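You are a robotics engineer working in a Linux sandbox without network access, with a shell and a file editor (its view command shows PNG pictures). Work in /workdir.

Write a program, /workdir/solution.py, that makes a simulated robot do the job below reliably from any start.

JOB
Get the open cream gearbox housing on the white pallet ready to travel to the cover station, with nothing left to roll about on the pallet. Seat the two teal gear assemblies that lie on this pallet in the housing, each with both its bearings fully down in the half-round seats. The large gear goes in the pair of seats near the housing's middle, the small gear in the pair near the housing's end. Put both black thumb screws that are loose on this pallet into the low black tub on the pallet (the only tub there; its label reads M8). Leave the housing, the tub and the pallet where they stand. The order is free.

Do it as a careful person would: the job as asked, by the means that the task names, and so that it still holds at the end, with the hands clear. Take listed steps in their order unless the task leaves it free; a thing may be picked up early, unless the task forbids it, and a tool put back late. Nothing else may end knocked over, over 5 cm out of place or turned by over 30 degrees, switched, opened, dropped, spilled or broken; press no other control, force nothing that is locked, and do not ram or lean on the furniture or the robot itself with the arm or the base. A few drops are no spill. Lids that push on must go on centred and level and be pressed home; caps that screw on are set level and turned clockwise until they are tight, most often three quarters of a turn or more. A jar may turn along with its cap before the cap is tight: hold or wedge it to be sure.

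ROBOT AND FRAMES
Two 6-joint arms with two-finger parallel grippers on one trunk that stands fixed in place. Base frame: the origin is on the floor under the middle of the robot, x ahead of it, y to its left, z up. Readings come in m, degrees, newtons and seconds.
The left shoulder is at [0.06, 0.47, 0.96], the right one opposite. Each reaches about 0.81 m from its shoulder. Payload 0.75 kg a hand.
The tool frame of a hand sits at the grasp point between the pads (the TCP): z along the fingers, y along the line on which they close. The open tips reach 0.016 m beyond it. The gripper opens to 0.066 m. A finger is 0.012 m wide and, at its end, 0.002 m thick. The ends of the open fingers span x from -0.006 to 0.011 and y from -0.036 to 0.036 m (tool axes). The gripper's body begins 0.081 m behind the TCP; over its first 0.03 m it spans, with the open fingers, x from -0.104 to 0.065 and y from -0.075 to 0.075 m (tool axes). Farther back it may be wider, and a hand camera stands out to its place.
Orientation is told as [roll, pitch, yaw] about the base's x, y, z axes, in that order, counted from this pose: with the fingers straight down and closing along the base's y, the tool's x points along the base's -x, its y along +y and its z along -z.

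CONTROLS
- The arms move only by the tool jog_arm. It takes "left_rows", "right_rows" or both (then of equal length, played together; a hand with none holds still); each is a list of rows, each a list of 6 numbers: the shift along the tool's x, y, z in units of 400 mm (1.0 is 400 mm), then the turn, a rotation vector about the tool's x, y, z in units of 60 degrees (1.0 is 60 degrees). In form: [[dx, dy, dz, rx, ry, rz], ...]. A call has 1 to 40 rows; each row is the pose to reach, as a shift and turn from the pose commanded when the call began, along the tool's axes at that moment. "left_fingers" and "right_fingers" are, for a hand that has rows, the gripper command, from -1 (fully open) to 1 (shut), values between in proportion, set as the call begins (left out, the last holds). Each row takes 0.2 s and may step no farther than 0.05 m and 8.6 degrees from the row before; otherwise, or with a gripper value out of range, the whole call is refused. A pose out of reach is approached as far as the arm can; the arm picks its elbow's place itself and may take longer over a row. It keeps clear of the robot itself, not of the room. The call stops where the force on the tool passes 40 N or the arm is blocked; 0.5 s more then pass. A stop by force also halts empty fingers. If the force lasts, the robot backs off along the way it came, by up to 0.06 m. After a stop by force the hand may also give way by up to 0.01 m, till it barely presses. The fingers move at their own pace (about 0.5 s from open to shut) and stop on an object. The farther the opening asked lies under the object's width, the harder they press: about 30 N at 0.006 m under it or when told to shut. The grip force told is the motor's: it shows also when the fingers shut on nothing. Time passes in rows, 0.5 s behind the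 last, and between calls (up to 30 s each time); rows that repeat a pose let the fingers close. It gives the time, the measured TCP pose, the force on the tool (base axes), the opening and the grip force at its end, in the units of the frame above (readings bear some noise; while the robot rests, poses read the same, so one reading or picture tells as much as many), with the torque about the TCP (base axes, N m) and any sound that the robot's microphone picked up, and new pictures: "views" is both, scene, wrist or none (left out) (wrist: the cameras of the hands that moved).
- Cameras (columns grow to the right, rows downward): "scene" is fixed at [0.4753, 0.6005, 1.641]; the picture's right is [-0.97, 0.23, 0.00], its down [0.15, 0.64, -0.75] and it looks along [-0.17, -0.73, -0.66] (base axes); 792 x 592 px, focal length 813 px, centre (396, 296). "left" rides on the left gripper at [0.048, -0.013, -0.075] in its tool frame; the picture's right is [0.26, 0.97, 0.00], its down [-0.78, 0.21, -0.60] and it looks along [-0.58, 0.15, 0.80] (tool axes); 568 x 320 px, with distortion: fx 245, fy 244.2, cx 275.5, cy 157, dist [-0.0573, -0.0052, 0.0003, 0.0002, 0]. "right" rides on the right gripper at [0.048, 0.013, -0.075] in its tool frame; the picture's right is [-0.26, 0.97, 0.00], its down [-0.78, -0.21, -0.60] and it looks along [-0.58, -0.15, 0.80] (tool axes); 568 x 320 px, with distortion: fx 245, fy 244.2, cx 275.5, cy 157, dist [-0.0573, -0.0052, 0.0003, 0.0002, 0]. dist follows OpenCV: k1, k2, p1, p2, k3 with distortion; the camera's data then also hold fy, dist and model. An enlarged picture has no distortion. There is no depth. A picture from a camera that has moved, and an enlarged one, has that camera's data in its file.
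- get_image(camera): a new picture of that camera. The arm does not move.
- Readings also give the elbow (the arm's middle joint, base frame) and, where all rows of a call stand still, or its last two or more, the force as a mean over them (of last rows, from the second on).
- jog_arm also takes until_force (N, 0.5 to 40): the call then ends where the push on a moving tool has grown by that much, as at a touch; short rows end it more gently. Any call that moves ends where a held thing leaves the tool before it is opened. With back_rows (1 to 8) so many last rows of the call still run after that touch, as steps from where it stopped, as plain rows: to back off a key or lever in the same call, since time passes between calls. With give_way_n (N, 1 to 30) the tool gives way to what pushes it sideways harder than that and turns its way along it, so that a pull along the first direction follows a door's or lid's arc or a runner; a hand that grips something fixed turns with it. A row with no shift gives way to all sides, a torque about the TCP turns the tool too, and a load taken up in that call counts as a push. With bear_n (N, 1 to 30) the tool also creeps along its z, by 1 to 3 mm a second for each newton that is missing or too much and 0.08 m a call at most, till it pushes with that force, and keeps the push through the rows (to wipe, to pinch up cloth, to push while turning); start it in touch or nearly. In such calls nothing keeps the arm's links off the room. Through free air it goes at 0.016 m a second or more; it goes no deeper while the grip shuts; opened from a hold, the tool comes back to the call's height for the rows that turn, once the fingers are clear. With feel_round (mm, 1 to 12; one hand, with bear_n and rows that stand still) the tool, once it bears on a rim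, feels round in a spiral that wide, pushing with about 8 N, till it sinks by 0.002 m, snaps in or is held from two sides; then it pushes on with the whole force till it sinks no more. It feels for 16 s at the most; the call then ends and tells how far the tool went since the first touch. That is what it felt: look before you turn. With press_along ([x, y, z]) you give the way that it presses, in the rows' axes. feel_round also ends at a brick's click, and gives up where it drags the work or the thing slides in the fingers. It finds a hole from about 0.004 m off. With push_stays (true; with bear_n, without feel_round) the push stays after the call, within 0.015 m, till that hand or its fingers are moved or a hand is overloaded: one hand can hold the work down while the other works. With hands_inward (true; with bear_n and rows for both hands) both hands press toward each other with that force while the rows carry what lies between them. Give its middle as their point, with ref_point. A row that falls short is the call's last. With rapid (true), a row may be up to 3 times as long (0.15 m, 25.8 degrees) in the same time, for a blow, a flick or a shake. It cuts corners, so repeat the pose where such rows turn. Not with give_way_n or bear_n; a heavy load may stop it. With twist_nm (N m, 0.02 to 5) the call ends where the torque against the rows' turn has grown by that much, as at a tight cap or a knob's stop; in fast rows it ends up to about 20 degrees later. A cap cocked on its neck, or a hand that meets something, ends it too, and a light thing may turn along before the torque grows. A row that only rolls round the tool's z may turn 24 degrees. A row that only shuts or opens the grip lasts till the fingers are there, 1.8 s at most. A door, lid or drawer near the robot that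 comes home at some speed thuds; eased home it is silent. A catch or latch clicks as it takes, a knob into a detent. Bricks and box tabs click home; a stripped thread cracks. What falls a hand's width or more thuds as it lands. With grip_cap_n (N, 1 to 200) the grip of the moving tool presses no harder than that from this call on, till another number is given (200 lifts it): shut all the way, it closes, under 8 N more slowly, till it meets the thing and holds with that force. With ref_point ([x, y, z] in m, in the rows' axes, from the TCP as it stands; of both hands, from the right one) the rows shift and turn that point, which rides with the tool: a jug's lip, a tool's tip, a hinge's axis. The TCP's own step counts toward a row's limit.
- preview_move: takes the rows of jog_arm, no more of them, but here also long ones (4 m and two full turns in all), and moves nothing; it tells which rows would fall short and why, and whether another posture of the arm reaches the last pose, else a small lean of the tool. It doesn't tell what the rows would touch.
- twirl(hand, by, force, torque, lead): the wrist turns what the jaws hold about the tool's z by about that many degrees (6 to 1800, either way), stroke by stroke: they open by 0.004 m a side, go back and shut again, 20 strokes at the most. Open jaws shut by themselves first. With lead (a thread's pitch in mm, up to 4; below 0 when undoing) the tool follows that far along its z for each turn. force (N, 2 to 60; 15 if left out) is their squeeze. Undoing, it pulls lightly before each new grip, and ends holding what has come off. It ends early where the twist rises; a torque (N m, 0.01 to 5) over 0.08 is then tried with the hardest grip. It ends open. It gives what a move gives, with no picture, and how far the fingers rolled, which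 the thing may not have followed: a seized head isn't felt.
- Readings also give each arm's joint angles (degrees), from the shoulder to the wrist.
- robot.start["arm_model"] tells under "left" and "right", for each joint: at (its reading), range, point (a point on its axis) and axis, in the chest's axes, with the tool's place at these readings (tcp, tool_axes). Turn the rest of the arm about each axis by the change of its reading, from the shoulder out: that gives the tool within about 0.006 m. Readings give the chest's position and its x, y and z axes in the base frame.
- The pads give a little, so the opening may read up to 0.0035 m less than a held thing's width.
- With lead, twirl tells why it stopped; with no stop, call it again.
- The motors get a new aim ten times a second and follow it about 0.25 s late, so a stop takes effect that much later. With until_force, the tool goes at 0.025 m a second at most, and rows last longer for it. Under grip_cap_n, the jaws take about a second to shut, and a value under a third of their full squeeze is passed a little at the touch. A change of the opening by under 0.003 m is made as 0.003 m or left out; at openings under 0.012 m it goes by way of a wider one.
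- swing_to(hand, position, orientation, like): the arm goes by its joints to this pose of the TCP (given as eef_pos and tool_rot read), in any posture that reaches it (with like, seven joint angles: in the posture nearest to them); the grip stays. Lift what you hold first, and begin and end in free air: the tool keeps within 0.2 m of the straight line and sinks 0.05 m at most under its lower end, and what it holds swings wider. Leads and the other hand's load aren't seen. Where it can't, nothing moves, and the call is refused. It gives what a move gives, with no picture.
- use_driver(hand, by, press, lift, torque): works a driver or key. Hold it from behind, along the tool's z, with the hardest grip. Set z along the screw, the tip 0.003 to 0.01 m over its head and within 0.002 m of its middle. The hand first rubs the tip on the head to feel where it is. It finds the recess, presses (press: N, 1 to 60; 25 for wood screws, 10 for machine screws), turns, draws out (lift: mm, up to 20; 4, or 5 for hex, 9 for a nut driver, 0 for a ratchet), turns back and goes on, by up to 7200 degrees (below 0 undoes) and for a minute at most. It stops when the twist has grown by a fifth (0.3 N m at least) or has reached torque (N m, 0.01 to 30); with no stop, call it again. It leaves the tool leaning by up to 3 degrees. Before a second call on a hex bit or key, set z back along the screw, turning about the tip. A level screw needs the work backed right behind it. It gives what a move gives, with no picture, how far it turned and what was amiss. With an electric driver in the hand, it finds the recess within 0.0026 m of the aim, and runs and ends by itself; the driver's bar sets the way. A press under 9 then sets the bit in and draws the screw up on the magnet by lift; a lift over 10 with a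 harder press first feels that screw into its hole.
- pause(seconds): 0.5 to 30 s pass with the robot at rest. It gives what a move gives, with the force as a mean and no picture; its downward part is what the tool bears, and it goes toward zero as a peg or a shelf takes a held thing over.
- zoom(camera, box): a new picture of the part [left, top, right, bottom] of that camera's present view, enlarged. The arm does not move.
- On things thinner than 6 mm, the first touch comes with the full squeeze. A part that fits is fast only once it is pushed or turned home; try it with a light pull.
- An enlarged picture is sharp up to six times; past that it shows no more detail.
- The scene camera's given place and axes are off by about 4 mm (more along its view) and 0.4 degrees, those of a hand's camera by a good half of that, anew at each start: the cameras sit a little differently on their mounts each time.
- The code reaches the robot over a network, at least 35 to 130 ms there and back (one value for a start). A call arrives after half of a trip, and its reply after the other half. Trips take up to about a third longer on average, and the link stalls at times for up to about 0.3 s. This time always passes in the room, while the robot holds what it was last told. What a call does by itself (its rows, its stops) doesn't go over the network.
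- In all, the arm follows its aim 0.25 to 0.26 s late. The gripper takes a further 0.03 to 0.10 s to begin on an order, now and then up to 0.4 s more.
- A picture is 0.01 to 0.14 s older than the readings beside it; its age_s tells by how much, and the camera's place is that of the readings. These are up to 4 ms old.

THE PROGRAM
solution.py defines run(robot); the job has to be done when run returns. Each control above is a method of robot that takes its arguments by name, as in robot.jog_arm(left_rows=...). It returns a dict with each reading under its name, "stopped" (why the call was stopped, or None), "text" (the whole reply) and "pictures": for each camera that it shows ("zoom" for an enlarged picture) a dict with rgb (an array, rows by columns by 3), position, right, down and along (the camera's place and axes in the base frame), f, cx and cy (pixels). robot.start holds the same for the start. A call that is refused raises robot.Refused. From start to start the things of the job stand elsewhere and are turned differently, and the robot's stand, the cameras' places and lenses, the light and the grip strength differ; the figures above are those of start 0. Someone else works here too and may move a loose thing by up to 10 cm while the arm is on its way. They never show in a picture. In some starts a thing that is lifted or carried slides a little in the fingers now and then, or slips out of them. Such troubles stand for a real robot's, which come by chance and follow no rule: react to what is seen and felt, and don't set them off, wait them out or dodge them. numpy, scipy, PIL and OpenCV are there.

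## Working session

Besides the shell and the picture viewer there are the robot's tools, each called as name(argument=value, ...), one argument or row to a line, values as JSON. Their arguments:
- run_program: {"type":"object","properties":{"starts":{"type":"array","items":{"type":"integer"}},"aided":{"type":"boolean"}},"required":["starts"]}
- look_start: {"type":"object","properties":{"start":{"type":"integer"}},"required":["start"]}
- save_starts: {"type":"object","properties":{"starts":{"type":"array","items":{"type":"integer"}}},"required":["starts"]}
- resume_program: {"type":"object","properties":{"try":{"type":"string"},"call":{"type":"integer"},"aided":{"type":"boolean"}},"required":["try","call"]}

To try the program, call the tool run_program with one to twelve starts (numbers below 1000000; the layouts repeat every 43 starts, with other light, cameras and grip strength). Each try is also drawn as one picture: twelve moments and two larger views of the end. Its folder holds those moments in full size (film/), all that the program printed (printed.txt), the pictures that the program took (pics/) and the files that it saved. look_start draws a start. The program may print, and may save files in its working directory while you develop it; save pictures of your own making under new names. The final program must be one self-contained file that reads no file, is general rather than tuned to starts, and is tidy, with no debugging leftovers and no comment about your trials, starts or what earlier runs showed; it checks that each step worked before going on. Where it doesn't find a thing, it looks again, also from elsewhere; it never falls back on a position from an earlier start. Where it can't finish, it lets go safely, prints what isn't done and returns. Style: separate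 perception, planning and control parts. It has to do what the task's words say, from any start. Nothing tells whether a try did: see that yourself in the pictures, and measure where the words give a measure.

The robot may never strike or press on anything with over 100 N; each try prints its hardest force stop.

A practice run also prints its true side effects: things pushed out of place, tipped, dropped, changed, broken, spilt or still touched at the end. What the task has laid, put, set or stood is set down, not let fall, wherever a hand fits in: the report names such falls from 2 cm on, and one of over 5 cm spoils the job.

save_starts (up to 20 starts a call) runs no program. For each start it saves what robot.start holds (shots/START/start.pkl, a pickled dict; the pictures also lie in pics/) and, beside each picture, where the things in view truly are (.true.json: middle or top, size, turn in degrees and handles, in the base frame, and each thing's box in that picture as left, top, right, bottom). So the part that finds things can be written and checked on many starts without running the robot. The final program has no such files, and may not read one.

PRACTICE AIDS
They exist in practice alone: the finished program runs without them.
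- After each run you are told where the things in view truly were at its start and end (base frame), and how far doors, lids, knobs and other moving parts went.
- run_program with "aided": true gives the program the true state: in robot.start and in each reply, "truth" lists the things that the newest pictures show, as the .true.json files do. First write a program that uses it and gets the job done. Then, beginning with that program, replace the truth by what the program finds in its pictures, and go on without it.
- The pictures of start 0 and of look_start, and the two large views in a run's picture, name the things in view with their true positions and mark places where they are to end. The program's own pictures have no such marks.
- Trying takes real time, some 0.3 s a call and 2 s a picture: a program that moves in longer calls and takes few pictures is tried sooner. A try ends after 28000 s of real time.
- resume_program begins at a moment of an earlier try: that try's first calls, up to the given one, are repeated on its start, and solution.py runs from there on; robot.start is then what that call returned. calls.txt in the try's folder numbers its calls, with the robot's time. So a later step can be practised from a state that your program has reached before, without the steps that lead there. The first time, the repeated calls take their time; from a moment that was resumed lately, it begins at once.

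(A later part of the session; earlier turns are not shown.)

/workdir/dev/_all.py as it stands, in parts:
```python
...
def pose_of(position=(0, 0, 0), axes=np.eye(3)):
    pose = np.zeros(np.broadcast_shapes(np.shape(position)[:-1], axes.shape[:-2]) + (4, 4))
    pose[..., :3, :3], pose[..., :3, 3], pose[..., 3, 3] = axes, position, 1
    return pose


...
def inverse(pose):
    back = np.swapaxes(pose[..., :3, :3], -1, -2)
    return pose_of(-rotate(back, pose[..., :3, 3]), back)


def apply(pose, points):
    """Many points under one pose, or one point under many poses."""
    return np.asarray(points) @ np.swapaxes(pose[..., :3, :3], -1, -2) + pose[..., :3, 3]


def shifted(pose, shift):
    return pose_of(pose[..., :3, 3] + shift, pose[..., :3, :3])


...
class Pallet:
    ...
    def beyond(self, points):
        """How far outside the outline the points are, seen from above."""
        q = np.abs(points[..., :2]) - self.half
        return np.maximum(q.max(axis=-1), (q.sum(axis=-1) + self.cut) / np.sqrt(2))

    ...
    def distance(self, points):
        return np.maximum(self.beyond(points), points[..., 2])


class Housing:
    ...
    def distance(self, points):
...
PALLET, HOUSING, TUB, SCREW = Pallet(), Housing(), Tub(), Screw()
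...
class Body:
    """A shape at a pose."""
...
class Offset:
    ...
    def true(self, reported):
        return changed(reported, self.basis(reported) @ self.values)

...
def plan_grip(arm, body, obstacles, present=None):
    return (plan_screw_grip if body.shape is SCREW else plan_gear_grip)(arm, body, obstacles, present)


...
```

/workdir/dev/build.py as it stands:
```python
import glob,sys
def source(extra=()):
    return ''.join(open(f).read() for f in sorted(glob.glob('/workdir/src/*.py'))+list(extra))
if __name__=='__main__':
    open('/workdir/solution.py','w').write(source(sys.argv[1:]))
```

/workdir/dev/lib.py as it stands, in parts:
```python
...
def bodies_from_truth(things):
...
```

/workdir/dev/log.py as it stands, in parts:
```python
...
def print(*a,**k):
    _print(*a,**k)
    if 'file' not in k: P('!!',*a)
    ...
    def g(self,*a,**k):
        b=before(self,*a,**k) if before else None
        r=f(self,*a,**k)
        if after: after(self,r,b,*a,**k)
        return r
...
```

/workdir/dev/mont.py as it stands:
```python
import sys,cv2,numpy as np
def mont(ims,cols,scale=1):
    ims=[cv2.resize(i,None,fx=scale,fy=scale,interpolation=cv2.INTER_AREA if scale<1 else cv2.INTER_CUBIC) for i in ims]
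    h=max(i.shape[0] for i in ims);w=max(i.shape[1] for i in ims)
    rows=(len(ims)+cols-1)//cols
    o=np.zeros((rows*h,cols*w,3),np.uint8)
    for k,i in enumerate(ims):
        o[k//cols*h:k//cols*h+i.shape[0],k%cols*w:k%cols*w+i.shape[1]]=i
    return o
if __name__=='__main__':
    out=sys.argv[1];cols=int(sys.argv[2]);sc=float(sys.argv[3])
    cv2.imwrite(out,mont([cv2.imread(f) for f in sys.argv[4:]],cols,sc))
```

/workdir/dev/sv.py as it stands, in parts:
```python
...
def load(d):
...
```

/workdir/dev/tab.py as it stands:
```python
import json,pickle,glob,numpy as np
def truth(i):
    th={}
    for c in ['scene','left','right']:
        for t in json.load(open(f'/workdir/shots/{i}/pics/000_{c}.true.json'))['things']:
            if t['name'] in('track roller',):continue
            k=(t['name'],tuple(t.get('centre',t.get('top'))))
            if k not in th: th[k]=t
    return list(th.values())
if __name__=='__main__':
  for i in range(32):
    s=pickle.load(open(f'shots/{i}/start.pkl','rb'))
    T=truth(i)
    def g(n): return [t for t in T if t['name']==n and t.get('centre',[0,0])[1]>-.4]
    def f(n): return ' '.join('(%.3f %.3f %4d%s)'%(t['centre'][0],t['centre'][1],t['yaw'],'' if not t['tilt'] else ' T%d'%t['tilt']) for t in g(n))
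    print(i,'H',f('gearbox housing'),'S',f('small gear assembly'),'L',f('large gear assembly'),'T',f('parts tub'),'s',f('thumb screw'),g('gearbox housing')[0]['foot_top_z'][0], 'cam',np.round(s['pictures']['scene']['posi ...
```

```bash
cd /workdir && sed -n '77,208p;288,385p' src/b_shapes.py
```

```text
class Pallet:
    """Origin in the middle of the top face, a rectangle with its corners cut off."""
    name = "pallet"
    rests = lying(0.0, range(-6, 7, 2))
    radius = 0.25
    half = np.array([191, 175]) * MM
    cut = 36 * MM

    def __init__(self):
        quarter = [self.half * (1, 0), self.half - (0, self.cut), self.half - (self.cut, 0), self.half * (0, 1)]
        parts = []
        for signs in itertools.product((-1, 1), repeat=2):
            corners = [np.append(corner * signs, 0) for corner in quarter]
            parts += [line_edge(a, b, -unit(a + b), 1, step=step * MM) for a, b, step in zip(corners, corners[1:], (7, 3, 7))]
        self._edges = Edges.join(parts)

    def edges(self, eye):
        return self._edges

    def beyond(self, points):
        """How far outside the outline the points are, seen from above."""
        q = np.abs(points[..., :2]) - self.half
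        return np.maximum(q.max(axis=-1), (q.sum(axis=-1) + self.cut) / np.sqrt(2))

    def spots(self, step, border):
        """A grid of points on the top face that keep this far inside the outline."""
        spots = np.stack(grid(*(np.arange(-half + border, half - border, step) for half in self.half), [0.0]), axis=1)
        return spots[self.beyond(spots) < MM - border]

    def distance(self, points):
        return np.maximum(self.beyond(points), points[..., 2])


class Housing:
    """Origin in the middle of the top face, x along the shafts, y towards the roomy end."""
    name = "housing"
    rests = lying(78 * MM, range(0, 360, 4))
    least_share, least_count = 0.7, 120
    radius = 0.125
    seat_y = {"large gear": 13.5 * MM, "small gear": -52.5 * MM}

    def __init__(self):
        parts = []
        for side in (-1, 1):
            def across(y, x0, x1, inward):
                parts.append(line_edge(np.array([side * x0, y, 0]) * MM, np.array([side * x1, y, 0]) * MM, inward * Y, 1))

            def along(x, y0, y1, inward):
                parts.append(line_edge(np.array([side * x, y0, 0]) * MM, np.array([side * x, y1, 0]) * MM, side * inward * X, 1))

            for y0, y1 in ((-84.7, -63.3), (-41.7, 2.7), (24.3, 48.5)):  # outer lips
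                along(66.8, y0 + 1, y1 - 1, -1)
                across(y0, 54.5, 66, 1)
                across(y1, 54.5, 66, -1)
            for y0, y1 in ((-76, -64), (-41, -29), (-10, 2), (25, 37)):
                along(53.2, y0, y1, 1)
            for y0, y1 in ((-28.5, -10.5), (37.5, 82.7)):  # lands beside the seats
                along(30, y0 + 1, y1 - 1, 1)
            along(52, 50, 87, -1)
            for seat in (13.5, -52.5):
                across(seat + 24, 31, 52, 1)
                across(seat - 24, 31, 52, -1)
                for x, radius in ((30, 24), (53.2, 10.8), (66.8, 10.8)):
                    parts.append(arc_edge(np.array([side * x, seat, 0]) * MM, Y, -Z, radius * MM, np.pi, 0, 4 * MM))
            for end, inner in ((1, 82.7), (-1, -84.9)):  # end flanges
                across(inner, 0, 29, end)
                across(end * 110.5, 0, 27, -end)
                parts.append(arc_edge(np.array([side * 27, end * 85.5, 0]) * MM, side * X, end * Y, 25 * MM, np.pi / 2, 1))
        for y in (101.5, -98.5):  # brass inserts
            parts.append(arc_edge(y * MM * Y, X, Y, 3.4 * MM, 2 * np.pi, -1, 2 * MM))
        self._edges = Edges.join(parts)

    def edges(self, eye):
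        return self._edges

    def distance(self, points):
        p = points / MM
        x, y, z = np.abs(p[..., 0]), p[..., 1], p[..., 2]
        solid = np.minimum.reduce([box_distance(p, (-52, -110.5, -8), (52, 110.5, 0), 25),
                                   box_distance(p, (-45, -98, -78), (45, 96, 0), 12),
                                   box_distance(p, (-56, -108, -78), (56, 106, -72), 18),
                                   box_distance(p, (-67, -84.7, -32), (67, 48.5, 0))])
        off_axis = np.hypot(np.minimum(np.abs(y - 13.5), np.abs(y + 52.5)), z)
        hollow = np.minimum.reduce([box_distance(p, (-30, -84.9, -72), (30, 82.7, 200)),
                                    extruded(off_axis - 24, x - 53), off_axis - 10.8])
        return np.maximum(solid, -hollow) * MM

    def seat(self, gear_name):
        return self.seat_y[gear_name] * Y


class Tub:
    """Origin in the middle of its underside. Its corners and its foot are rounded."""
    name = "tub"
    rests = lying(0.0, range(0, 180, 6))
    least_share, least_count = 0.7, 70
    colour, swatch = "black", box_surface((-62, -42, 5), (62, 42, 48), 20)
    radius = 0.1
    half = np.array([69.5, 49.5]) * MM
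    height, floor, wall, rounding = 52 * MM, 3 * MM, 2 * MM, 4.5 * MM

    def edges(self, eye):
        parts, core = [], self.half - self.rounding
        for out, run, reach, length in ((X, Y, *core), (Y, X, *core[::-1])):
            for normal in (out, -out):
                ends, foot = (length - 2 * MM) * run, reach * normal + self.rounding * Z
                if (eye - foot) @ normal > self.rounding:
                    outward = unit((eye - foot)[2] * normal - (eye - foot) @ normal * Z)
                    outline = foot + self.rounding * outward
                else:
                    outward = unit(normal + Z)
                    outline = (reach + self.rounding - 0.5 * MM) * normal + self.height * Z
                    floor = (reach + 1.5 * MM) * normal + (self.floor + MM) * Z  # it shows lighter than the walls
                    parts.append(line_edge(floor - ends, floor + ends, -normal, 1, step=5 * MM))
                parts.append(line_edge(outline - ends, outline + ends, -outward, -1, step=3 * MM))
        for signs in itertools.product((-1, 1), repeat=2):
            corner = np.append(core * signs, 0)
            for outward in np.outer((-1, 1), unit(np.cross(Z, eye - corner))):
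                if np.all(outward[:2] * signs > 0):
                    outline = corner + self.rounding * outward
                    parts.append(line_edge(outline + 5 * MM * Z, outline + 50 * MM * Z, -outward, -1, step=3 * MM))
        return Edges.join(parts)

    def contains(self, point):
        return bool(np.all(np.abs(point[:2]) < self.half) and point[2] < self.height)

    def distance(self, points):
        core, inner = self.half - self.rounding, self.half - self.wall
        solid = np.maximum(box_distance(points, (*-core, self.rounding), (*core, 1.0)) - self.rounding, points[..., 2] - self.height)
        return np.maximum(solid, -box_distance(points, (*-inner, self.floor), (*inner, 1.0), 3 * MM))




class Convex:
    """A convex solid given by its corners."""

    def __init__(self, corners):
        self.corners = np.asarray(corners, float)
        self.planes = ConvexHull(self.corners).equations
        self.radius = norm(self.corners).max()

    def distance(self, points):
        return (points @ self.planes[:, :3].T + self.planes[:, 3]).max(axis=-1)


class Body:
    """A shape at a pose."""

    def __init__(self, shape, pose):
        self.shape, self.pose = shape, pose

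    @property
    def position(self):
        return self.pose[:3, 3]

    def distance(self, points):
        return self.shape.distance((points - self.position) @ self.pose[:3, :3])

    def nudge(self, change):
        self.pose = changed(self.pose, change)


FULL_GAP = 66 * MM
TIPS = np.array([4, 0, 16]) * MM  # the point between the fingertips, in the tool frame
# Sections of a finger in the tool frame, mm: z, least and greatest x, inner and outer y from the jaw.
FINGER_SECTIONS = [(16, -0.9, 8.9, 0.1, 2.3), (-24, -14.9, 17.2, 4.0, 19.4), (-36, -20, 20, 5, 24),
                   (-50, -27, 29, 6, 27), (-75, -28, 27, 6.5, 27)]
# Boxes round the rail, the wrist, the camera and the bracket opposite it, mm.
HAND_BOXES = [((-20, -76, -104), (20, 76, -73)), ((-40, -36, -200), (36, 36, -95)),
              ((20, -27, -96), (66, 27, -72)), ((-116, -24, -140), (-60, 24, -94))]


def finger_corners(sections, side):
    """Corners of each section, in order round it, for the jaw at y = 0."""
    return np.array([[(x0, side * y0, z), (x1, side * y0, z), (x1, side * y1, z), (x0, side * y1, z)]
                     for z, x0, x1, y0, y1 in sections]) * MM


class Fingertips:
    """The outlines of both fingertips as their own hand's camera sees them."""
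    radius = 0.1

    def __init__(self, gap):
        parts = []
        for side in (-1, 1):
            tip, back = finger_corners(FINGER_SECTIONS[:2], side) + side * gap / 2 * Y
            parts += [line_edge(tip[2], back[2], -X, -1, step=2 * MM), line_edge(tip[0], back[0], side * Y, -1, step=2 * MM),
                      line_edge(tip[0] + MM * X, tip[1] - MM * X, side * Y - Z, -1, step=0.8 * MM)]
        self._edges = Edges.join(parts)

    def edges(self, eye):
        return self._edges

    def distance(self, points):
        return np.full(points.shape[:-1], 1.0)


FINGER_PARTS = [(side, Convex(finger_corners(part, side).reshape(-1, 3)))
                for side in (-1, 1) for part in (FINGER_SECTIONS[:3], FINGER_SECTIONS[2:])]


def finger_surface(side):
    levels = np.array([16, 12, 8, 4, 0, -5, -10, -16, -24, -30, -36, -43, -50, -58, -66, -75])
    table = np.array(FINGER_SECTIONS)[::-1]
    corners = finger_corners(np.stack([np.interp(levels, table[:, 0], column) for column in table.T], axis=1), side)
    return np.vstack([corners + share * (np.roll(corners, 1, axis=1) - corners) for share in (0, 1 / 3, 2 / 3)]).reshape(-1, 3)


FINGER_SURFACES = {side: finger_surface(side) for side in (-1, 1)}
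HAND_SURFACE = np.vstack([box_surface(low, high, 16) for low, high in HAND_BOXES])


def finger_points(gap):
    return np.vstack([points + side * gap / 2 * Y for side, points in FINGER_SURFACES.items()])


class Bulk:
    """The room that a hand takes up with its fingers at some gap, and with a load posed in the tool frame."""

    def __init__(self, gap, load=None):
        self.parts = [Body(part, pose_of(side * gap / 2 * Y)) for side, part in FINGER_PARTS]
        self.points = np.vstack([finger_points(gap), HAND_SURFACE])
        if load:
            self.parts.append(load)
            self.points = np.vstack([self.points, apply(load.pose, load.shape.surface)])

    def screens(self, tool):
        """The bodies that block the view of the hand's own camera."""
        return [Body(part.shape, tool @ part.pose) for part in self.parts]
```

```bash
cd /workdir/dev && cat t5.py | head -30; cat > v4.py <<'E'
from lib import *
import glob
rng=np.random.default_rng(1); res=[]
def layout(k):
    T=json.load(open(glob.glob('/workdir/shots/%d/pics/*scene*.true.json'%k)[0])); T=T['things'] if isinstance(T,dict) else T
    B=bodies_from_truth(T); p=[t for t in T if t['name']=='workpiece pallet' and t['centre'][1]>-.3][0]
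    return B,Body(PALLET,pose_of([*p['centre'][:2],.92]))
def cases(ks,n):
  for k in ks:
    B,pal=layout(k); others=[v for kk,v in B.items() if kk!='screws']
    if len(others)<4 or not B['screws']: continue
    m=0
    while m<n:
        s0=B['screws'][rng.integers(len(B['screws']))].position; a=rng.uniform(0,6.3)
        p=s0*(1,1,0)+rng.uniform(.03,.12)*np.array([np.cos(a),np.sin(a),0])
        b=Body(SCREW,shifted(SCREW.odd_rests[rng.integers(18)],p)); pts=apply(b.pose,SCREW.surface)
        room=min(o.distance(pts).min() for o in others)
        if PALLET.beyond(apply(inverse(pal.pose),pts)).max()>0 or room<0: continue
        m+=1; yield k,b,others,room,B
if __name__=='__main__':
  t0=time.time()
  for k,b,others,room,B in cases([0,2,3,4,6,7,10,12,13],8):
    gs=[plan_grip(a,b,others) for a in ARMS.values()]; c=min([g.cost for g in gs if g]+[99]); res.append((room*1000,c))
  res=np.array(res); print(time.time()-t0,len(res))
  for lo,hi in((0,5),(5,10),(10,20),(20,30),(30,45),(45,200)):
    r=res[(res[:,0]>=lo)&(res[:,0]<hi)]; print(lo,hi,np.sort(r[:,1]).round())
E
python v4.py
```

```text
from lib import *
from tab import truth
def arms_of(i):
    st=pickle.load(open(f'/workdir/shots/{i}/start.pkl','rb'))
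    return [Arm(h,st['arm_model'][h],np.array(st['chest position'])) for h in('left','right')]
def desc(a,g):
    if g is None: return '   --   '
    t=a.attitude(g.tool); return '%4.1f l%2d t%4d r%2d z%2d'%(g.cost,norm(t[3:6])/DEG,t[6]/DEG,1000*a.spare(g.tool),1000*((g.tool@g.hold)[2,3]-.92))
if __name__=='__main__':
  for i in map(int,sys.argv[1:]):
    B=bodies_from_truth(truth(i)); A=arms_of(i); t0=time.time(); H=B['housing']; out=[]
    c=B['small'].position+[.05,-.135,0]; pal=Body(PALLET,pose_of([c[0],c[1],.92]))
    for s in B['screws']:
        obs=[b for b in allb(B) if b is not s]; sp=screw_stands(pal,H,obs)
        t=plan_transfer(A,s,Floor(B['tub']),sp,obs)
        out.append('s %s%s %4.1f %s'%(t.arm.name[0],'R' if t.place in sp else ' ',t.cost,desc(t.arm,t.rest)))
    obs=[H,B['tub']]
    for n,m in(('small','large'),('large','small')):
        st=[seat_of(H,B[m].shape)]*(n=='small')
        t=plan_transfer(A,B[n],seat_of(H,B[n].shape),st,obs+[B[m]])
        u=plan_transfer(A,B[m],seat_of(H,B[m].shape),[],obs+[Body(B[n].shape,seat_of(H,B[n].shape).pose)])
        out.append('%s %s%s %4.1f %4.1f'%(n[0].upper(),t.arm.name[0],'R' if t.place in st else ' ',t.cost,u.cost))
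    print(i,' | '.join(out),'%.0fs'%(time.time()-t0),len(sp),flush=True)Traceback (most recent call last):
  File "/workdir/dev/v4.py", line 22, in <module>
    for k,b,others,room,B in cases([0,2,3,4,6,7,10,12,13],8):
                             ~~~~~^^^^^^^^^^^^^^^^^^^^^^^^^^
  File "/workdir/dev/v4.py", line 10, in cases
    B,pal=layout(k); others=[v for kk,v in B.items() if kk!='screws']
          ~~~~~~^^^
  File "/workdir/dev/v4.py", line 6, in layout
    B=bodies_from_truth(T); p=[t for t in T if t['name']=='workpiece pallet' and t['centre'][1]>-.3][0]
                              ~~~~~~~~~~~~~~~~~~~~~~~~~~~~~~~~~~~~~~~~~~~~~~~~~~~~~~~~~~~~~~~~~~~~~~^^^
IndexError: list index out of range
```

```bash
cd /workdir && wc -l src/*.py && cat src/d_planning.py
```

```text
  119 src/a_geometry.py
  385 src/b_shapes.py
  522 src/c_perception.py
  386 src/d_planning.py
  232 src/e_control.py
  292 src/f_job.py
 1936 total


# ======================================================================================
# Planning
# ======================================================================================

DOWN = np.diag([-1.0, 1.0, -1.0])  # the tool's axes with the fingers straight down
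CAMERA = np.array([48, 0, -75]) * MM  # about where a hand's camera sits in the tool frame
EASY_REACH = 28 * MM  # with this much reach to spare the arm moves freely
RELAY_COST = 12.0  # what it counts against a plan to hand a thing on by setting it down
SETBACK_COST = 4.0  # and to try again what has failed before


def penalty(spare, scale):
    """A cost that is 1 where what is to spare equals the scale, and endless where nothing is."""
    return np.where(spare > 0, (scale / np.maximum(spare, 1e-9)) ** 2, np.inf)


class Arm:
    """An arm with its elbow up and a ball wrist. Poses are true ones, unless named reported."""

    def __init__(self, name, model, chest):
        point = np.array(model["point"])
        self.name, self.offset = name, HandOffset(self.jacobian)
        self.shoulder = chest + point[1]
        self.upper, self.fore = norm(point[3] - point[1]), norm(point[5] - point[3])
        self.hand = norm(np.array(model["tcp"]) - point[5])
        self.pitch_limit, self.roll_limit = model["range"][5][1] * DEG, model["range"][6][1] * DEG
        self.setbacks = collections.Counter()  # how often this arm has failed with each shape

    def to_wrist(self, reported):
        return reported[..., :3, 3] - self.hand * reported[..., :3, 2] - self.shoulder

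    def links(self, reported):
        """The upper arm and the forearm as vectors, and the axes of the elbow and of the wrist's pitch."""
        line = self.to_wrist(reported)
        length, line = np.minimum(norm(line), self.upper + self.fore - 2 * MM), unit(line)
        hinge = unit(np.cross(Z, line))
        along = (self.upper ** 2 + length ** 2 - self.fore ** 2) / (2 * length)
        upper = times(along, line) + times(np.sqrt(np.maximum(self.upper ** 2 - along ** 2, 0)), np.cross(line, hinge))
        fore = times(length, line) - upper
        return upper, fore, hinge, unit(np.cross(fore, reported[..., :3, 2]))

    def jacobian(self, reported):
        upper, fore, hinge, pitch_axis = self.links(reported)
        hand = self.hand * reported[..., :3, 2]
        axes = np.stack(np.broadcast_arrays(Z, hinge, hinge, unit(fore), pitch_axis, unit(hand)), axis=-1)
        levers = np.stack([upper + fore + hand] * 2 + [fore + hand] + [hand] * 3, axis=-1)
        return np.concatenate([np.cross(axes, levers, axis=-2), axes], axis=-2)

    def turns(self, start, end):
        """The turns of the joints between two reported poses that lie close together."""
        change = difference(start, end)
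        return np.linalg.solve(self.jacobian(changed(start, change / 2)), change)

    def after(self, start, turns):
        """The reported pose after small turns of the joints."""
        return changed(start, self.jacobian(changed(start, self.jacobian(start) @ turns / 2)) @ turns)

    def spare(self, tool):
        """How much farther the arm could stretch."""
        return self.upper + self.fore - norm(self.to_wrist(self.offset.reported(tool)))

    def strain(self, tool):
        """A cost that grows without bound as the arm nears its reach or a joint its end."""
        reported = self.offset.reported(tool)
        _, fore, hinge, pitch_axis = self.links(reported)
        twist, pitch, roll = np.arccos(np.clip([dot(hinge, pitch_axis), dot(unit(fore), reported[..., :3, 2]),
                                                dot(pitch_axis, reported[..., :3, 1])], -1, 1))
        spare_angle = np.minimum.reduce([self.pitch_limit - pitch, pitch - 10 * DEG, self.roll_limit - roll, 120 * DEG - twist])
        return penalty(self.upper + self.fore - norm(self.to_wrist(reported)) - 4 * MM, 20 * MM) + penalty(spare_angle - 2 * DEG, 8 * DEG)

    def within_reach(self, tool, spare=9 * MM):
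        """The pose, drawn level towards the shoulder if it is too far out."""
        line = self.to_wrist(self.offset.reported(tool))
        level = line * (1, 1, 0)
        limit = np.sqrt(np.maximum((self.upper + self.fore - spare) ** 2 - line[..., 2] ** 2, 0.01))
        return shifted(tool, -times(np.maximum(norm(level) - limit, 0), unit(level)))

    def heading(self, position):
        return np.arctan2(position[..., 1] - self.shoulder[1], position[..., 0] - self.shoulder[0])

    def posed(self, position, lean=(0, 0, 0), twist=0.0):
        """The tool pointing down, twisted away from the arm's own plane, then leant by a rotation vector."""
        return pose_of(position, rotation(lean) @ rotation(times(self.heading(position) + twist, Z)) @ DOWN)

    def attitude(self, tool):
        """The position, the lean and the twist of a pose, as posed takes them."""
        lean = turn_onto(-Z, tool[:3, 2])
        twist = yaw_of(rotation(-self.heading(tool[:3, 3]) * Z) @ rotation(-lean) @ tool[:3, :3] @ DOWN)
        return np.concatenate([tool[:3, 3], lean, [twist]])

    def glide(self, start, end, step):
        """Poses along a straight line, turning the way that keeps the last joint off its ends."""
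        first, last = self.attitude(start), self.attitude(end)
        length = max(norm((last - first)[:3]), 0.25 * norm((last - first)[3:]))
        path = np.linspace(first, last, 2 + int(length / step))[1:]
        spare = np.clip(min(self.spare(start), self.spare(end)), 7 * MM, EASY_REACH) - MM
        return list(self.within_reach(self.posed(path[:, :3], path[:, 3:6], path[:, 6]), spare)[:-1]) + [end]

    def straightened(self, reported, angle):
        """The reported pose, turned as before, with the elbow straightened by this angle."""
        _, fore, hinge, _ = self.links(reported)
        return shifted(reported, rotation(-angle * hinge) @ fore - fore)

    def tack(self, start, path, tight):
        """Reported poses along a path. Where the reach to spare is tight, friction reads as a great force
        if the shoulder rises while the elbow bends; so there the two take turns, which leads above the path."""
        poses, owed = [start], 0.0
        for previous, pose in zip([start] + path, path):
            shoulder, elbow = self.turns(previous, pose)[1:3]
            against = shoulder < -0.03 * abs(elbow) - 0.015 * DEG and self.upper + self.fore - norm(self.to_wrist(poses[-1])) < tight
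            owed += max(elbow - 0.2 * shoulder, 0) * against
            poses.append(self.straightened(pose, owed))
            if owed > 8 * DEG or (owed > 0.5 * DEG and (pose is path[-1] or not against)):
                poses += [self.straightened(pose, left) for left in np.linspace(owed, 0, 2 + int(owed / (2.5 * DEG)))[1:]]
                owed = 0.0
        return poses[1:]

    def raised(self, tool, rise):
        """The pose higher up, and drawn in as it rises if it is near full stretch."""
        if rise <= 0:
            return tool
        return self.within_reach(shifted(tool, rise * Z), np.clip(self.spare(tool) + 0.3 * (rise - 30 * MM), 9 * MM, EASY_REACH))


def clearance(points, bodies, enough=40 * MM):
    """The least room between the points and the bodies or the pallet."""
    room = min(enough, points[:, 2].min() - PALLET_TOP)
    for body in bodies:
        near = points[norm(points - body.position) < body.shape.radius + room]
        if len(near) and room > 0:
            room = min(room, body.distance(near).min())
    return room


def backed(tool, distance):
    return shifted(tool, -distance * tool[:3, 2])


def sights(arm, lens, bulk, tools, targets, things):
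    """For each pose of the hand, which target points its camera sees; none where the pose is cramped."""
    seen = np.zeros((len(tools), len(targets)), bool)
    for index in np.flatnonzero(arm.strain(tools) < 3):
        tool = tools[index]
        if clearance(apply(tool, bulk.points), things) > 22 * MM:
            seen[index] = in_sight(lens.at(tool @ lens.pose), targets, bulk.screens(tool) + things)
    return seen


def plan_viewpoints(arm, lens, bulk, near, bodies, things):
    """Poses above the given one and turned like it, those first from which the camera sees most of the bodies."""
    shifts = np.stack(grid(np.arange(-100, 101, 50), np.arange(-100, 101, 50), (70, 120)), axis=1) * MM
    tools = arm.within_reach(shifted(near, shifts), EASY_REACH + 6 * MM)
    eye = apply(near, CAMERA) + 0.1 * Z
    targets = [apply(body.pose, body.shape.edges(apply(inverse(body.pose), eye)).point[::2]) for body in bodies]
    seen = sights(arm, lens, bulk, tools, np.vstack(targets), things)
    counts = [part.sum(axis=1) for part in np.split(seen, np.cumsum([len(points) for points in targets])[:-1], axis=1)]
    worth = np.prod(counts, axis=0) ** (1 / len(bodies)) / (1 + (norm(tools[:, :3, 3] - near[:3, 3]) / 0.17) ** 2)
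    return [tools[index] for index in np.argsort(-worth) if worth[index] > 0]


def plan_vantage(arm, lens, middle, spots, weights, things):
    """A pose high over the pallet from which the camera sees spots of the greatest weight, and that weight."""
    x, y, lean, twist = grid(np.arange(-210, 71, 70) * MM, np.arange(-180, 181, 90) * MM, (0, -25 * DEG), np.array([-50, 0, 50]) * DEG)
    tools = arm.within_reach(arm.posed(middle + np.stack([x, y, np.full_like(x, 0.17)], axis=1), times(lean, Y), twist), 1.5 * EASY_REACH)
    nearness = np.minimum(1, 0.3 / norm(spots - apply(tools, CAMERA)[:, None]))
    worth = (sights(arm, lens, Bulk(FULL_GAP), tools, spots, things) * nearness) @ weights
    return tools[np.argmax(worth)], worth.max()


def plan_route(arm, start, goal, points, obstacles, lowest=0.0, margin=25 * MM):
    """Corners of the lowest path up, across and down on which the points, given in the tool frame, stay clear."""
    ends = [(end[:3, 3], clearance(apply(end, points), obstacles)) for end in (start, goal)]
    best, most = None, -np.inf
    for height in max(lowest, min(start[2, 3], goal[2, 3])) + np.arange(0, 0.22, 15 * MM):
        corners = [arm.raised(end, height - end[2, 3]) for end in (start, goal)] + [goal]
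        spare = np.inf
        for pose in itertools.chain(*(arm.glide(a, b, 12 * MM) for a, b in zip([start] + corners, corners))):
            wanted = min([margin] + [room + 0.15 * norm(pose[:3, 3] - position) - 2 * MM for position, room in ends])
            spare = min(spare, clearance(apply(pose, points), obstacles) - wanted)
            if spare <= most:
                break
        else:
            best, most = corners, spare
            if spare >= 0:
                break
    return best


class Grip:
    """A tool pose for taking or leaving a body, with the body's pose in the shut hand."""

    def __init__(self, tool, hold, opening, cost):
        self.tool, self.hold, self.opening, self.cost = tool, hold, opening, cost


def best_grip(arm, tools, holds, openings, costs, obstacles, headroom=0.0, load=None, wanted_room=7 * MM):
    """The cheapest of these grips, counting the arm's strain, the camera's slant and the room left."""
    strain = arm.strain(tools)
    if headroom:
        strain = np.maximum(strain, 0.5 * arm.strain(shifted(tools, headroom * Z)))
    costs = costs + strain + 2 * (1 + rotate(tools[:, :3, :3], unit(TIPS - CAMERA))[:, 2])
    holds, openings = np.broadcast_to(holds, tools.shape), np.broadcast_to(openings, costs.shape)
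    points = {opening: Bulk(opening).points for opening in set(openings)}
    best, least = None, 60.0
    for index in np.argsort(costs):
        if costs[index] >= least:
            break
        tool, room = tools[index], np.inf
        checks = [(0, finger_points(openings[index]))] + [(back, points[openings[index]]) for back in (0, 20 * MM, 45 * MM)]
        for back, some in checks + ([] if load is None else [(0, load)]):
            room = min(room, clearance(apply(backed(tool, back), some), obstacles) + (5 * MM if some is load else back / 10))
            cost = costs[index] + penalty(room, wanted_room)
            if cost >= least:
                break
        else:
            best, least = Grip(tool, holds[index], openings[index], cost), cost
    return best


def turning_cost(tools, present):
    """A cost for turning the hand away from the way it points now."""
    if present is None:
        return 0.0
    return 10 * (3 - np.einsum("nij,ij->n", tools[:, :3, :3], present[:3, :3]))


@functools.cache
def gear_grips(shape):
    """Grips on the two faces of the wheel of a gear that lies level: tool poses in its frame, holds, openings, swivels, costs.

    The hand leans about the shaft. A swivelled hand reaches farther; the gear then turns on the spot as the fingers shut.
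    """
    side, lean, follow, radius, swivel = grid((1, -1), np.arange(-66, 67, 3) * DEG, (0.3, 0.65, 1.0), shape.grip_radii, np.arange(-32, 33, 4) * DEG)
    axes = axes_from(rotation(times(lean, X)) @ -Z, times(side, X))
    lever = times(radius, rotation(times(follow * lean, X)) @ Z)
    square = pose_of(lever - axes @ TIPS, axes)
    tools = turned(square, times(swivel, Z), lever)
    openings = np.array([46, 52, 58, 66]) * MM
    ends = [(way, np.linspace(*finger_corners(FINGER_SECTIONS[:2], way), 6).reshape(-1, 3)) for way in (-1, 1)]
    rooms = np.array([np.min([shape.discs.distance(apply(tools, point + way * opening / 2 * Y)) for way, points in ends for point in points], axis=0)
                      for opening in openings])
    costs = (penalty(rooms.max(axis=0), 6 * MM) + (swivel / (14 * DEG)) ** 2 + ((radius - radius.min()) / (10 * MM)) ** 2
             + 0.5 * (norm(lever[:, :2]) / (15 * MM)) ** 2 + 0.3 * (1 - follow) ** 2)
    return [values[costs < 30] for values in (tools, inverse(square), openings[rooms.argmax(axis=0)], swivel, costs)]


def plan_gear_grip(arm, gear, obstacles, present=None):
    tools, holds, openings, swivels, costs = gear_grips(gear.shape)
    level = pose_of(gear.position, axes_from(gear.pose[:3, 0], Z)[:, [2, 0, 1]])
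    for swivel in set(swivels) - {0}:
        points = apply(turned(level, swivel * Z), gear.shape.surface)
        costs = costs + np.where(swivels == swivel, penalty(min(body.distance(points).min() for body in obstacles), 4 * MM), 0)
    return best_grip(arm, level @ tools, holds @ inverse(level) @ gear.pose, openings, costs + turning_cost(level @ tools, present), obstacles,
                     headroom=28 * MM * (gear.position[2] > PALLET_TOP + 60 * MM))


def plan_rest(arm, shape, hold, place, obstacles, present=None):
    """A tool pose that brings a held thing to a place, rolled about its axis, and a gear either end first."""
    end, roll = grid((0, np.pi) if shape in GEARS else (0,), np.arange(0, 360, 3) * DEG)
    tools = place @ pose_of(axes=rotation(times(end, Z)) @ rotation(times(roll, X))) @ inverse(hold)
    tools = tools[tools[:, 2, 2] < -0.35]
    costs = 0.8 * (norm((apply(tools, TIPS) - place[:3, 3])[:, :2]) / (15 * MM)) ** 2 + turning_cost(tools, present)
    return best_grip(arm, tools, hold, shape.grip_width + 12 * MM, costs, obstacles, headroom=28 * MM)


def plan_screw_grip(arm, screw, obstacles, present=None):
    """A grip across the knob, with the line between the fingers level."""
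    axis = screw.pose[:3, 0]
    headings = np.arange(0, 360, 10) * DEG if abs(axis[2]) > 0.8 else np.arctan2(axis[0], -axis[1]) + np.array([0, np.pi])
    heading, lean, openings = grid(headings, np.arange(-65, 66, 5) * DEG, (46 * MM, 34 * MM))
    closing = rotation(times(heading, Z)) @ X
    axes = axes_from(rotation(times(lean, closing)) @ -Z, closing)
    tips = screw.position + 6 * MM * axes[:, :, 2]
    tips[:, 2] = np.maximum(tips[:, 2], PALLET_TOP + (3 + 5 * np.abs(np.sin(lean))) * MM)
    tools = pose_of(tips - axes @ TIPS, axes)
    costs = 0.3 * lean ** 2 + 0.6 * (openings < 40 * MM) + turning_cost(tools, present)
    return best_grip(arm, tools, inverse(tools) @ screw.pose, openings, costs, obstacles)


def plan_drop(arm, hold, spots, obstacles, present=None):
    """A tool pose that brings a held screw as low over one of the spots as the hand has room for."""
    way, lean, flip, spot, lift = grid(np.arange(-45, 46, 15) * DEG, np.arange(0, 67, 6) * DEG, (1, -1),
                                       range(len(spots)), np.arange(3, 35, 6) * MM)
    closing = rotation(times(arm.heading(spots.mean(axis=0)) + way, Z)) @ Y
    axes = axes_from(rotation(times(-lean, closing)) @ -Z, times(flip, closing))
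    screw = apply(hold, SCREW.surface)
    lowest = (axes[:, 2] @ np.vstack([screw[::3], TIPS + 5 * MM * X, TIPS - 5 * MM * X]).T).min(axis=1)
    tools = pose_of(spots[spot] - (axes @ hold[:3, 3]) * (1, 1, 0) + times(lift - lowest, Z), axes)
    fall = apply(tools, apply(hold, -8 * MM * X))[:, 2] - spots[spot, 2] - 8 * MM
    costs = (fall / (18 * MM)) ** 2 + penalty(44 * MM - fall, 4 * MM) + 0.2 * lean ** 2 + turning_cost(tools, present)
    return best_grip(arm, tools, hold, 28 * MM, costs, obstacles, headroom=15 * MM, load=screw, wanted_room=11 * MM)


def plan_grip(arm, body, obstacles, present=None):
    return (plan_screw_grip if body.shape is SCREW else plan_gear_grip)(arm, body, obstacles, present)


class Berth:
    """A pose for a thing to rest in, given in the frame of the body that the hand sights it by."""

    def __init__(self, anchor, local):
        self.anchor, self.local = anchor, local

    @property
    def pose(self):
        return self.anchor.pose @ self.local

    def plan(self, arm, shape, hold, obstacles, present=None):
        return plan_rest(arm, shape, hold, self.pose, obstacles, present)

    def misses(self, body):
        """Where two points on a thing's axis, a gear's bearings, are from where they would be in the berth."""
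        ends = np.outer((-1, 1), body.shape.span * X)
        points = apply(inverse(self.pose) @ body.pose, ends)
        return (points - ends * np.sign(points[1, 0] - points[0, 0])) @ self.pose[:3, :3].T

    def holds(self, body, aside=5 * MM, above=4 * MM):
        misses = self.misses(body)
        return bool(np.all(norm(misses[:, :2]) < aside) and np.all(np.abs(misses[:, 2]) < above))


class Floor:
    """The floor of the tub, as a place for screws."""
    SPOTS = np.stack(grid(np.arange(-45, 46, 15) * MM, np.arange(-26, 27, 13) * MM, [TUB.floor]), axis=1)

    def __init__(self, tub):
        self.anchor = tub

    def plan(self, arm, shape, hold, obstacles, present=None):
        return plan_drop(arm, hold, apply(self.anchor.pose, self.SPOTS), obstacles, present)


def seat_of(housing, shape):
    return Berth(housing, pose_of(HOUSING.seat(shape.name)))


def berth_at(pose, anchor):
    return Berth(anchor, inverse(anchor.pose) @ pose)


def screw_stands(pallet, anchor, things):
    """Berths for a screw standing on the pallet, clear of the things."""
    spots = apply(pallet.pose, PALLET.spots(25 * MM, 20 * MM))
    room = np.min([body.distance(spots + rise * Z) for body in things for rise in (10 * MM, 45 * MM, 70 * MM)], axis=0)
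    return [berth_at(shifted(SCREW.rests[0], spot * (1, 1, 0)), anchor) for spot in spots[room > 24 * MM]]


class Transfer:
    """One arm taking a body to a place."""

    def __init__(self, arm, body, place, obstacles):
        self.arm, self.body, self.place = arm, body, place
        grip = plan_grip(arm, body, obstacles)
        self.rest = grip and place.plan(arm, body.shape, grip.hold, obstacles)
        self.cost = grip.cost + self.rest.cost + SETBACK_COST * arm.setbacks[body.shape] ** 2 if self.rest else np.inf


def plan_transfer(arms, body, place, stopovers, obstacles):
    """The next transfer on the body's cheapest way to the place, if need be by a stopover for the other arm."""
    best = min((Transfer(arm, body, place, obstacles) for arm in arms), key=lambda transfer: transfer.cost)
    for (first, second), stopover in itertools.product(itertools.permutations(arms), stopovers):
        if best.cost < RELAY_COST + 4:
            break
        transfer = Transfer(first, body, stopover, obstacles)
        transfer.cost += RELAY_COST
        if transfer.cost < best.cost:
            transfer.cost += Transfer(second, Body(body.shape, stopover.pose), place, obstacles).cost
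            best = min(best, transfer, key=lambda transfer: transfer.cost)
    return best


def plan_seating(arms, housing, gears, things):
    """The next transfer for each loose gear; its cost counts what seating the other one after it will take."""
    transfers = []
    for gear in gears:
        seat, others = seat_of(housing, gear.shape), [body for body in things if body is not gear]
        stopovers = [seat_of(housing, LARGE_GEAR)] if gear.shape is SMALL_GEAR else []
        stopovers = [stopover for stopover in stopovers if not any(stopover.holds(body, 30 * MM, 40 * MM) for body in things if body.shape in GEARS)]
        transfers.append(plan_transfer(arms, gear, seat, stopovers, others))
        for later in gears:
            if later is not gear:
                obstacles = [body for body in others if body is not later] + [Body(gear.shape, seat.pose)]
                transfers[-1].cost += min(plan_transfer(arms, later, seat_of(housing, later.shape), [], obstacles).cost, 200)
    return transfers
```

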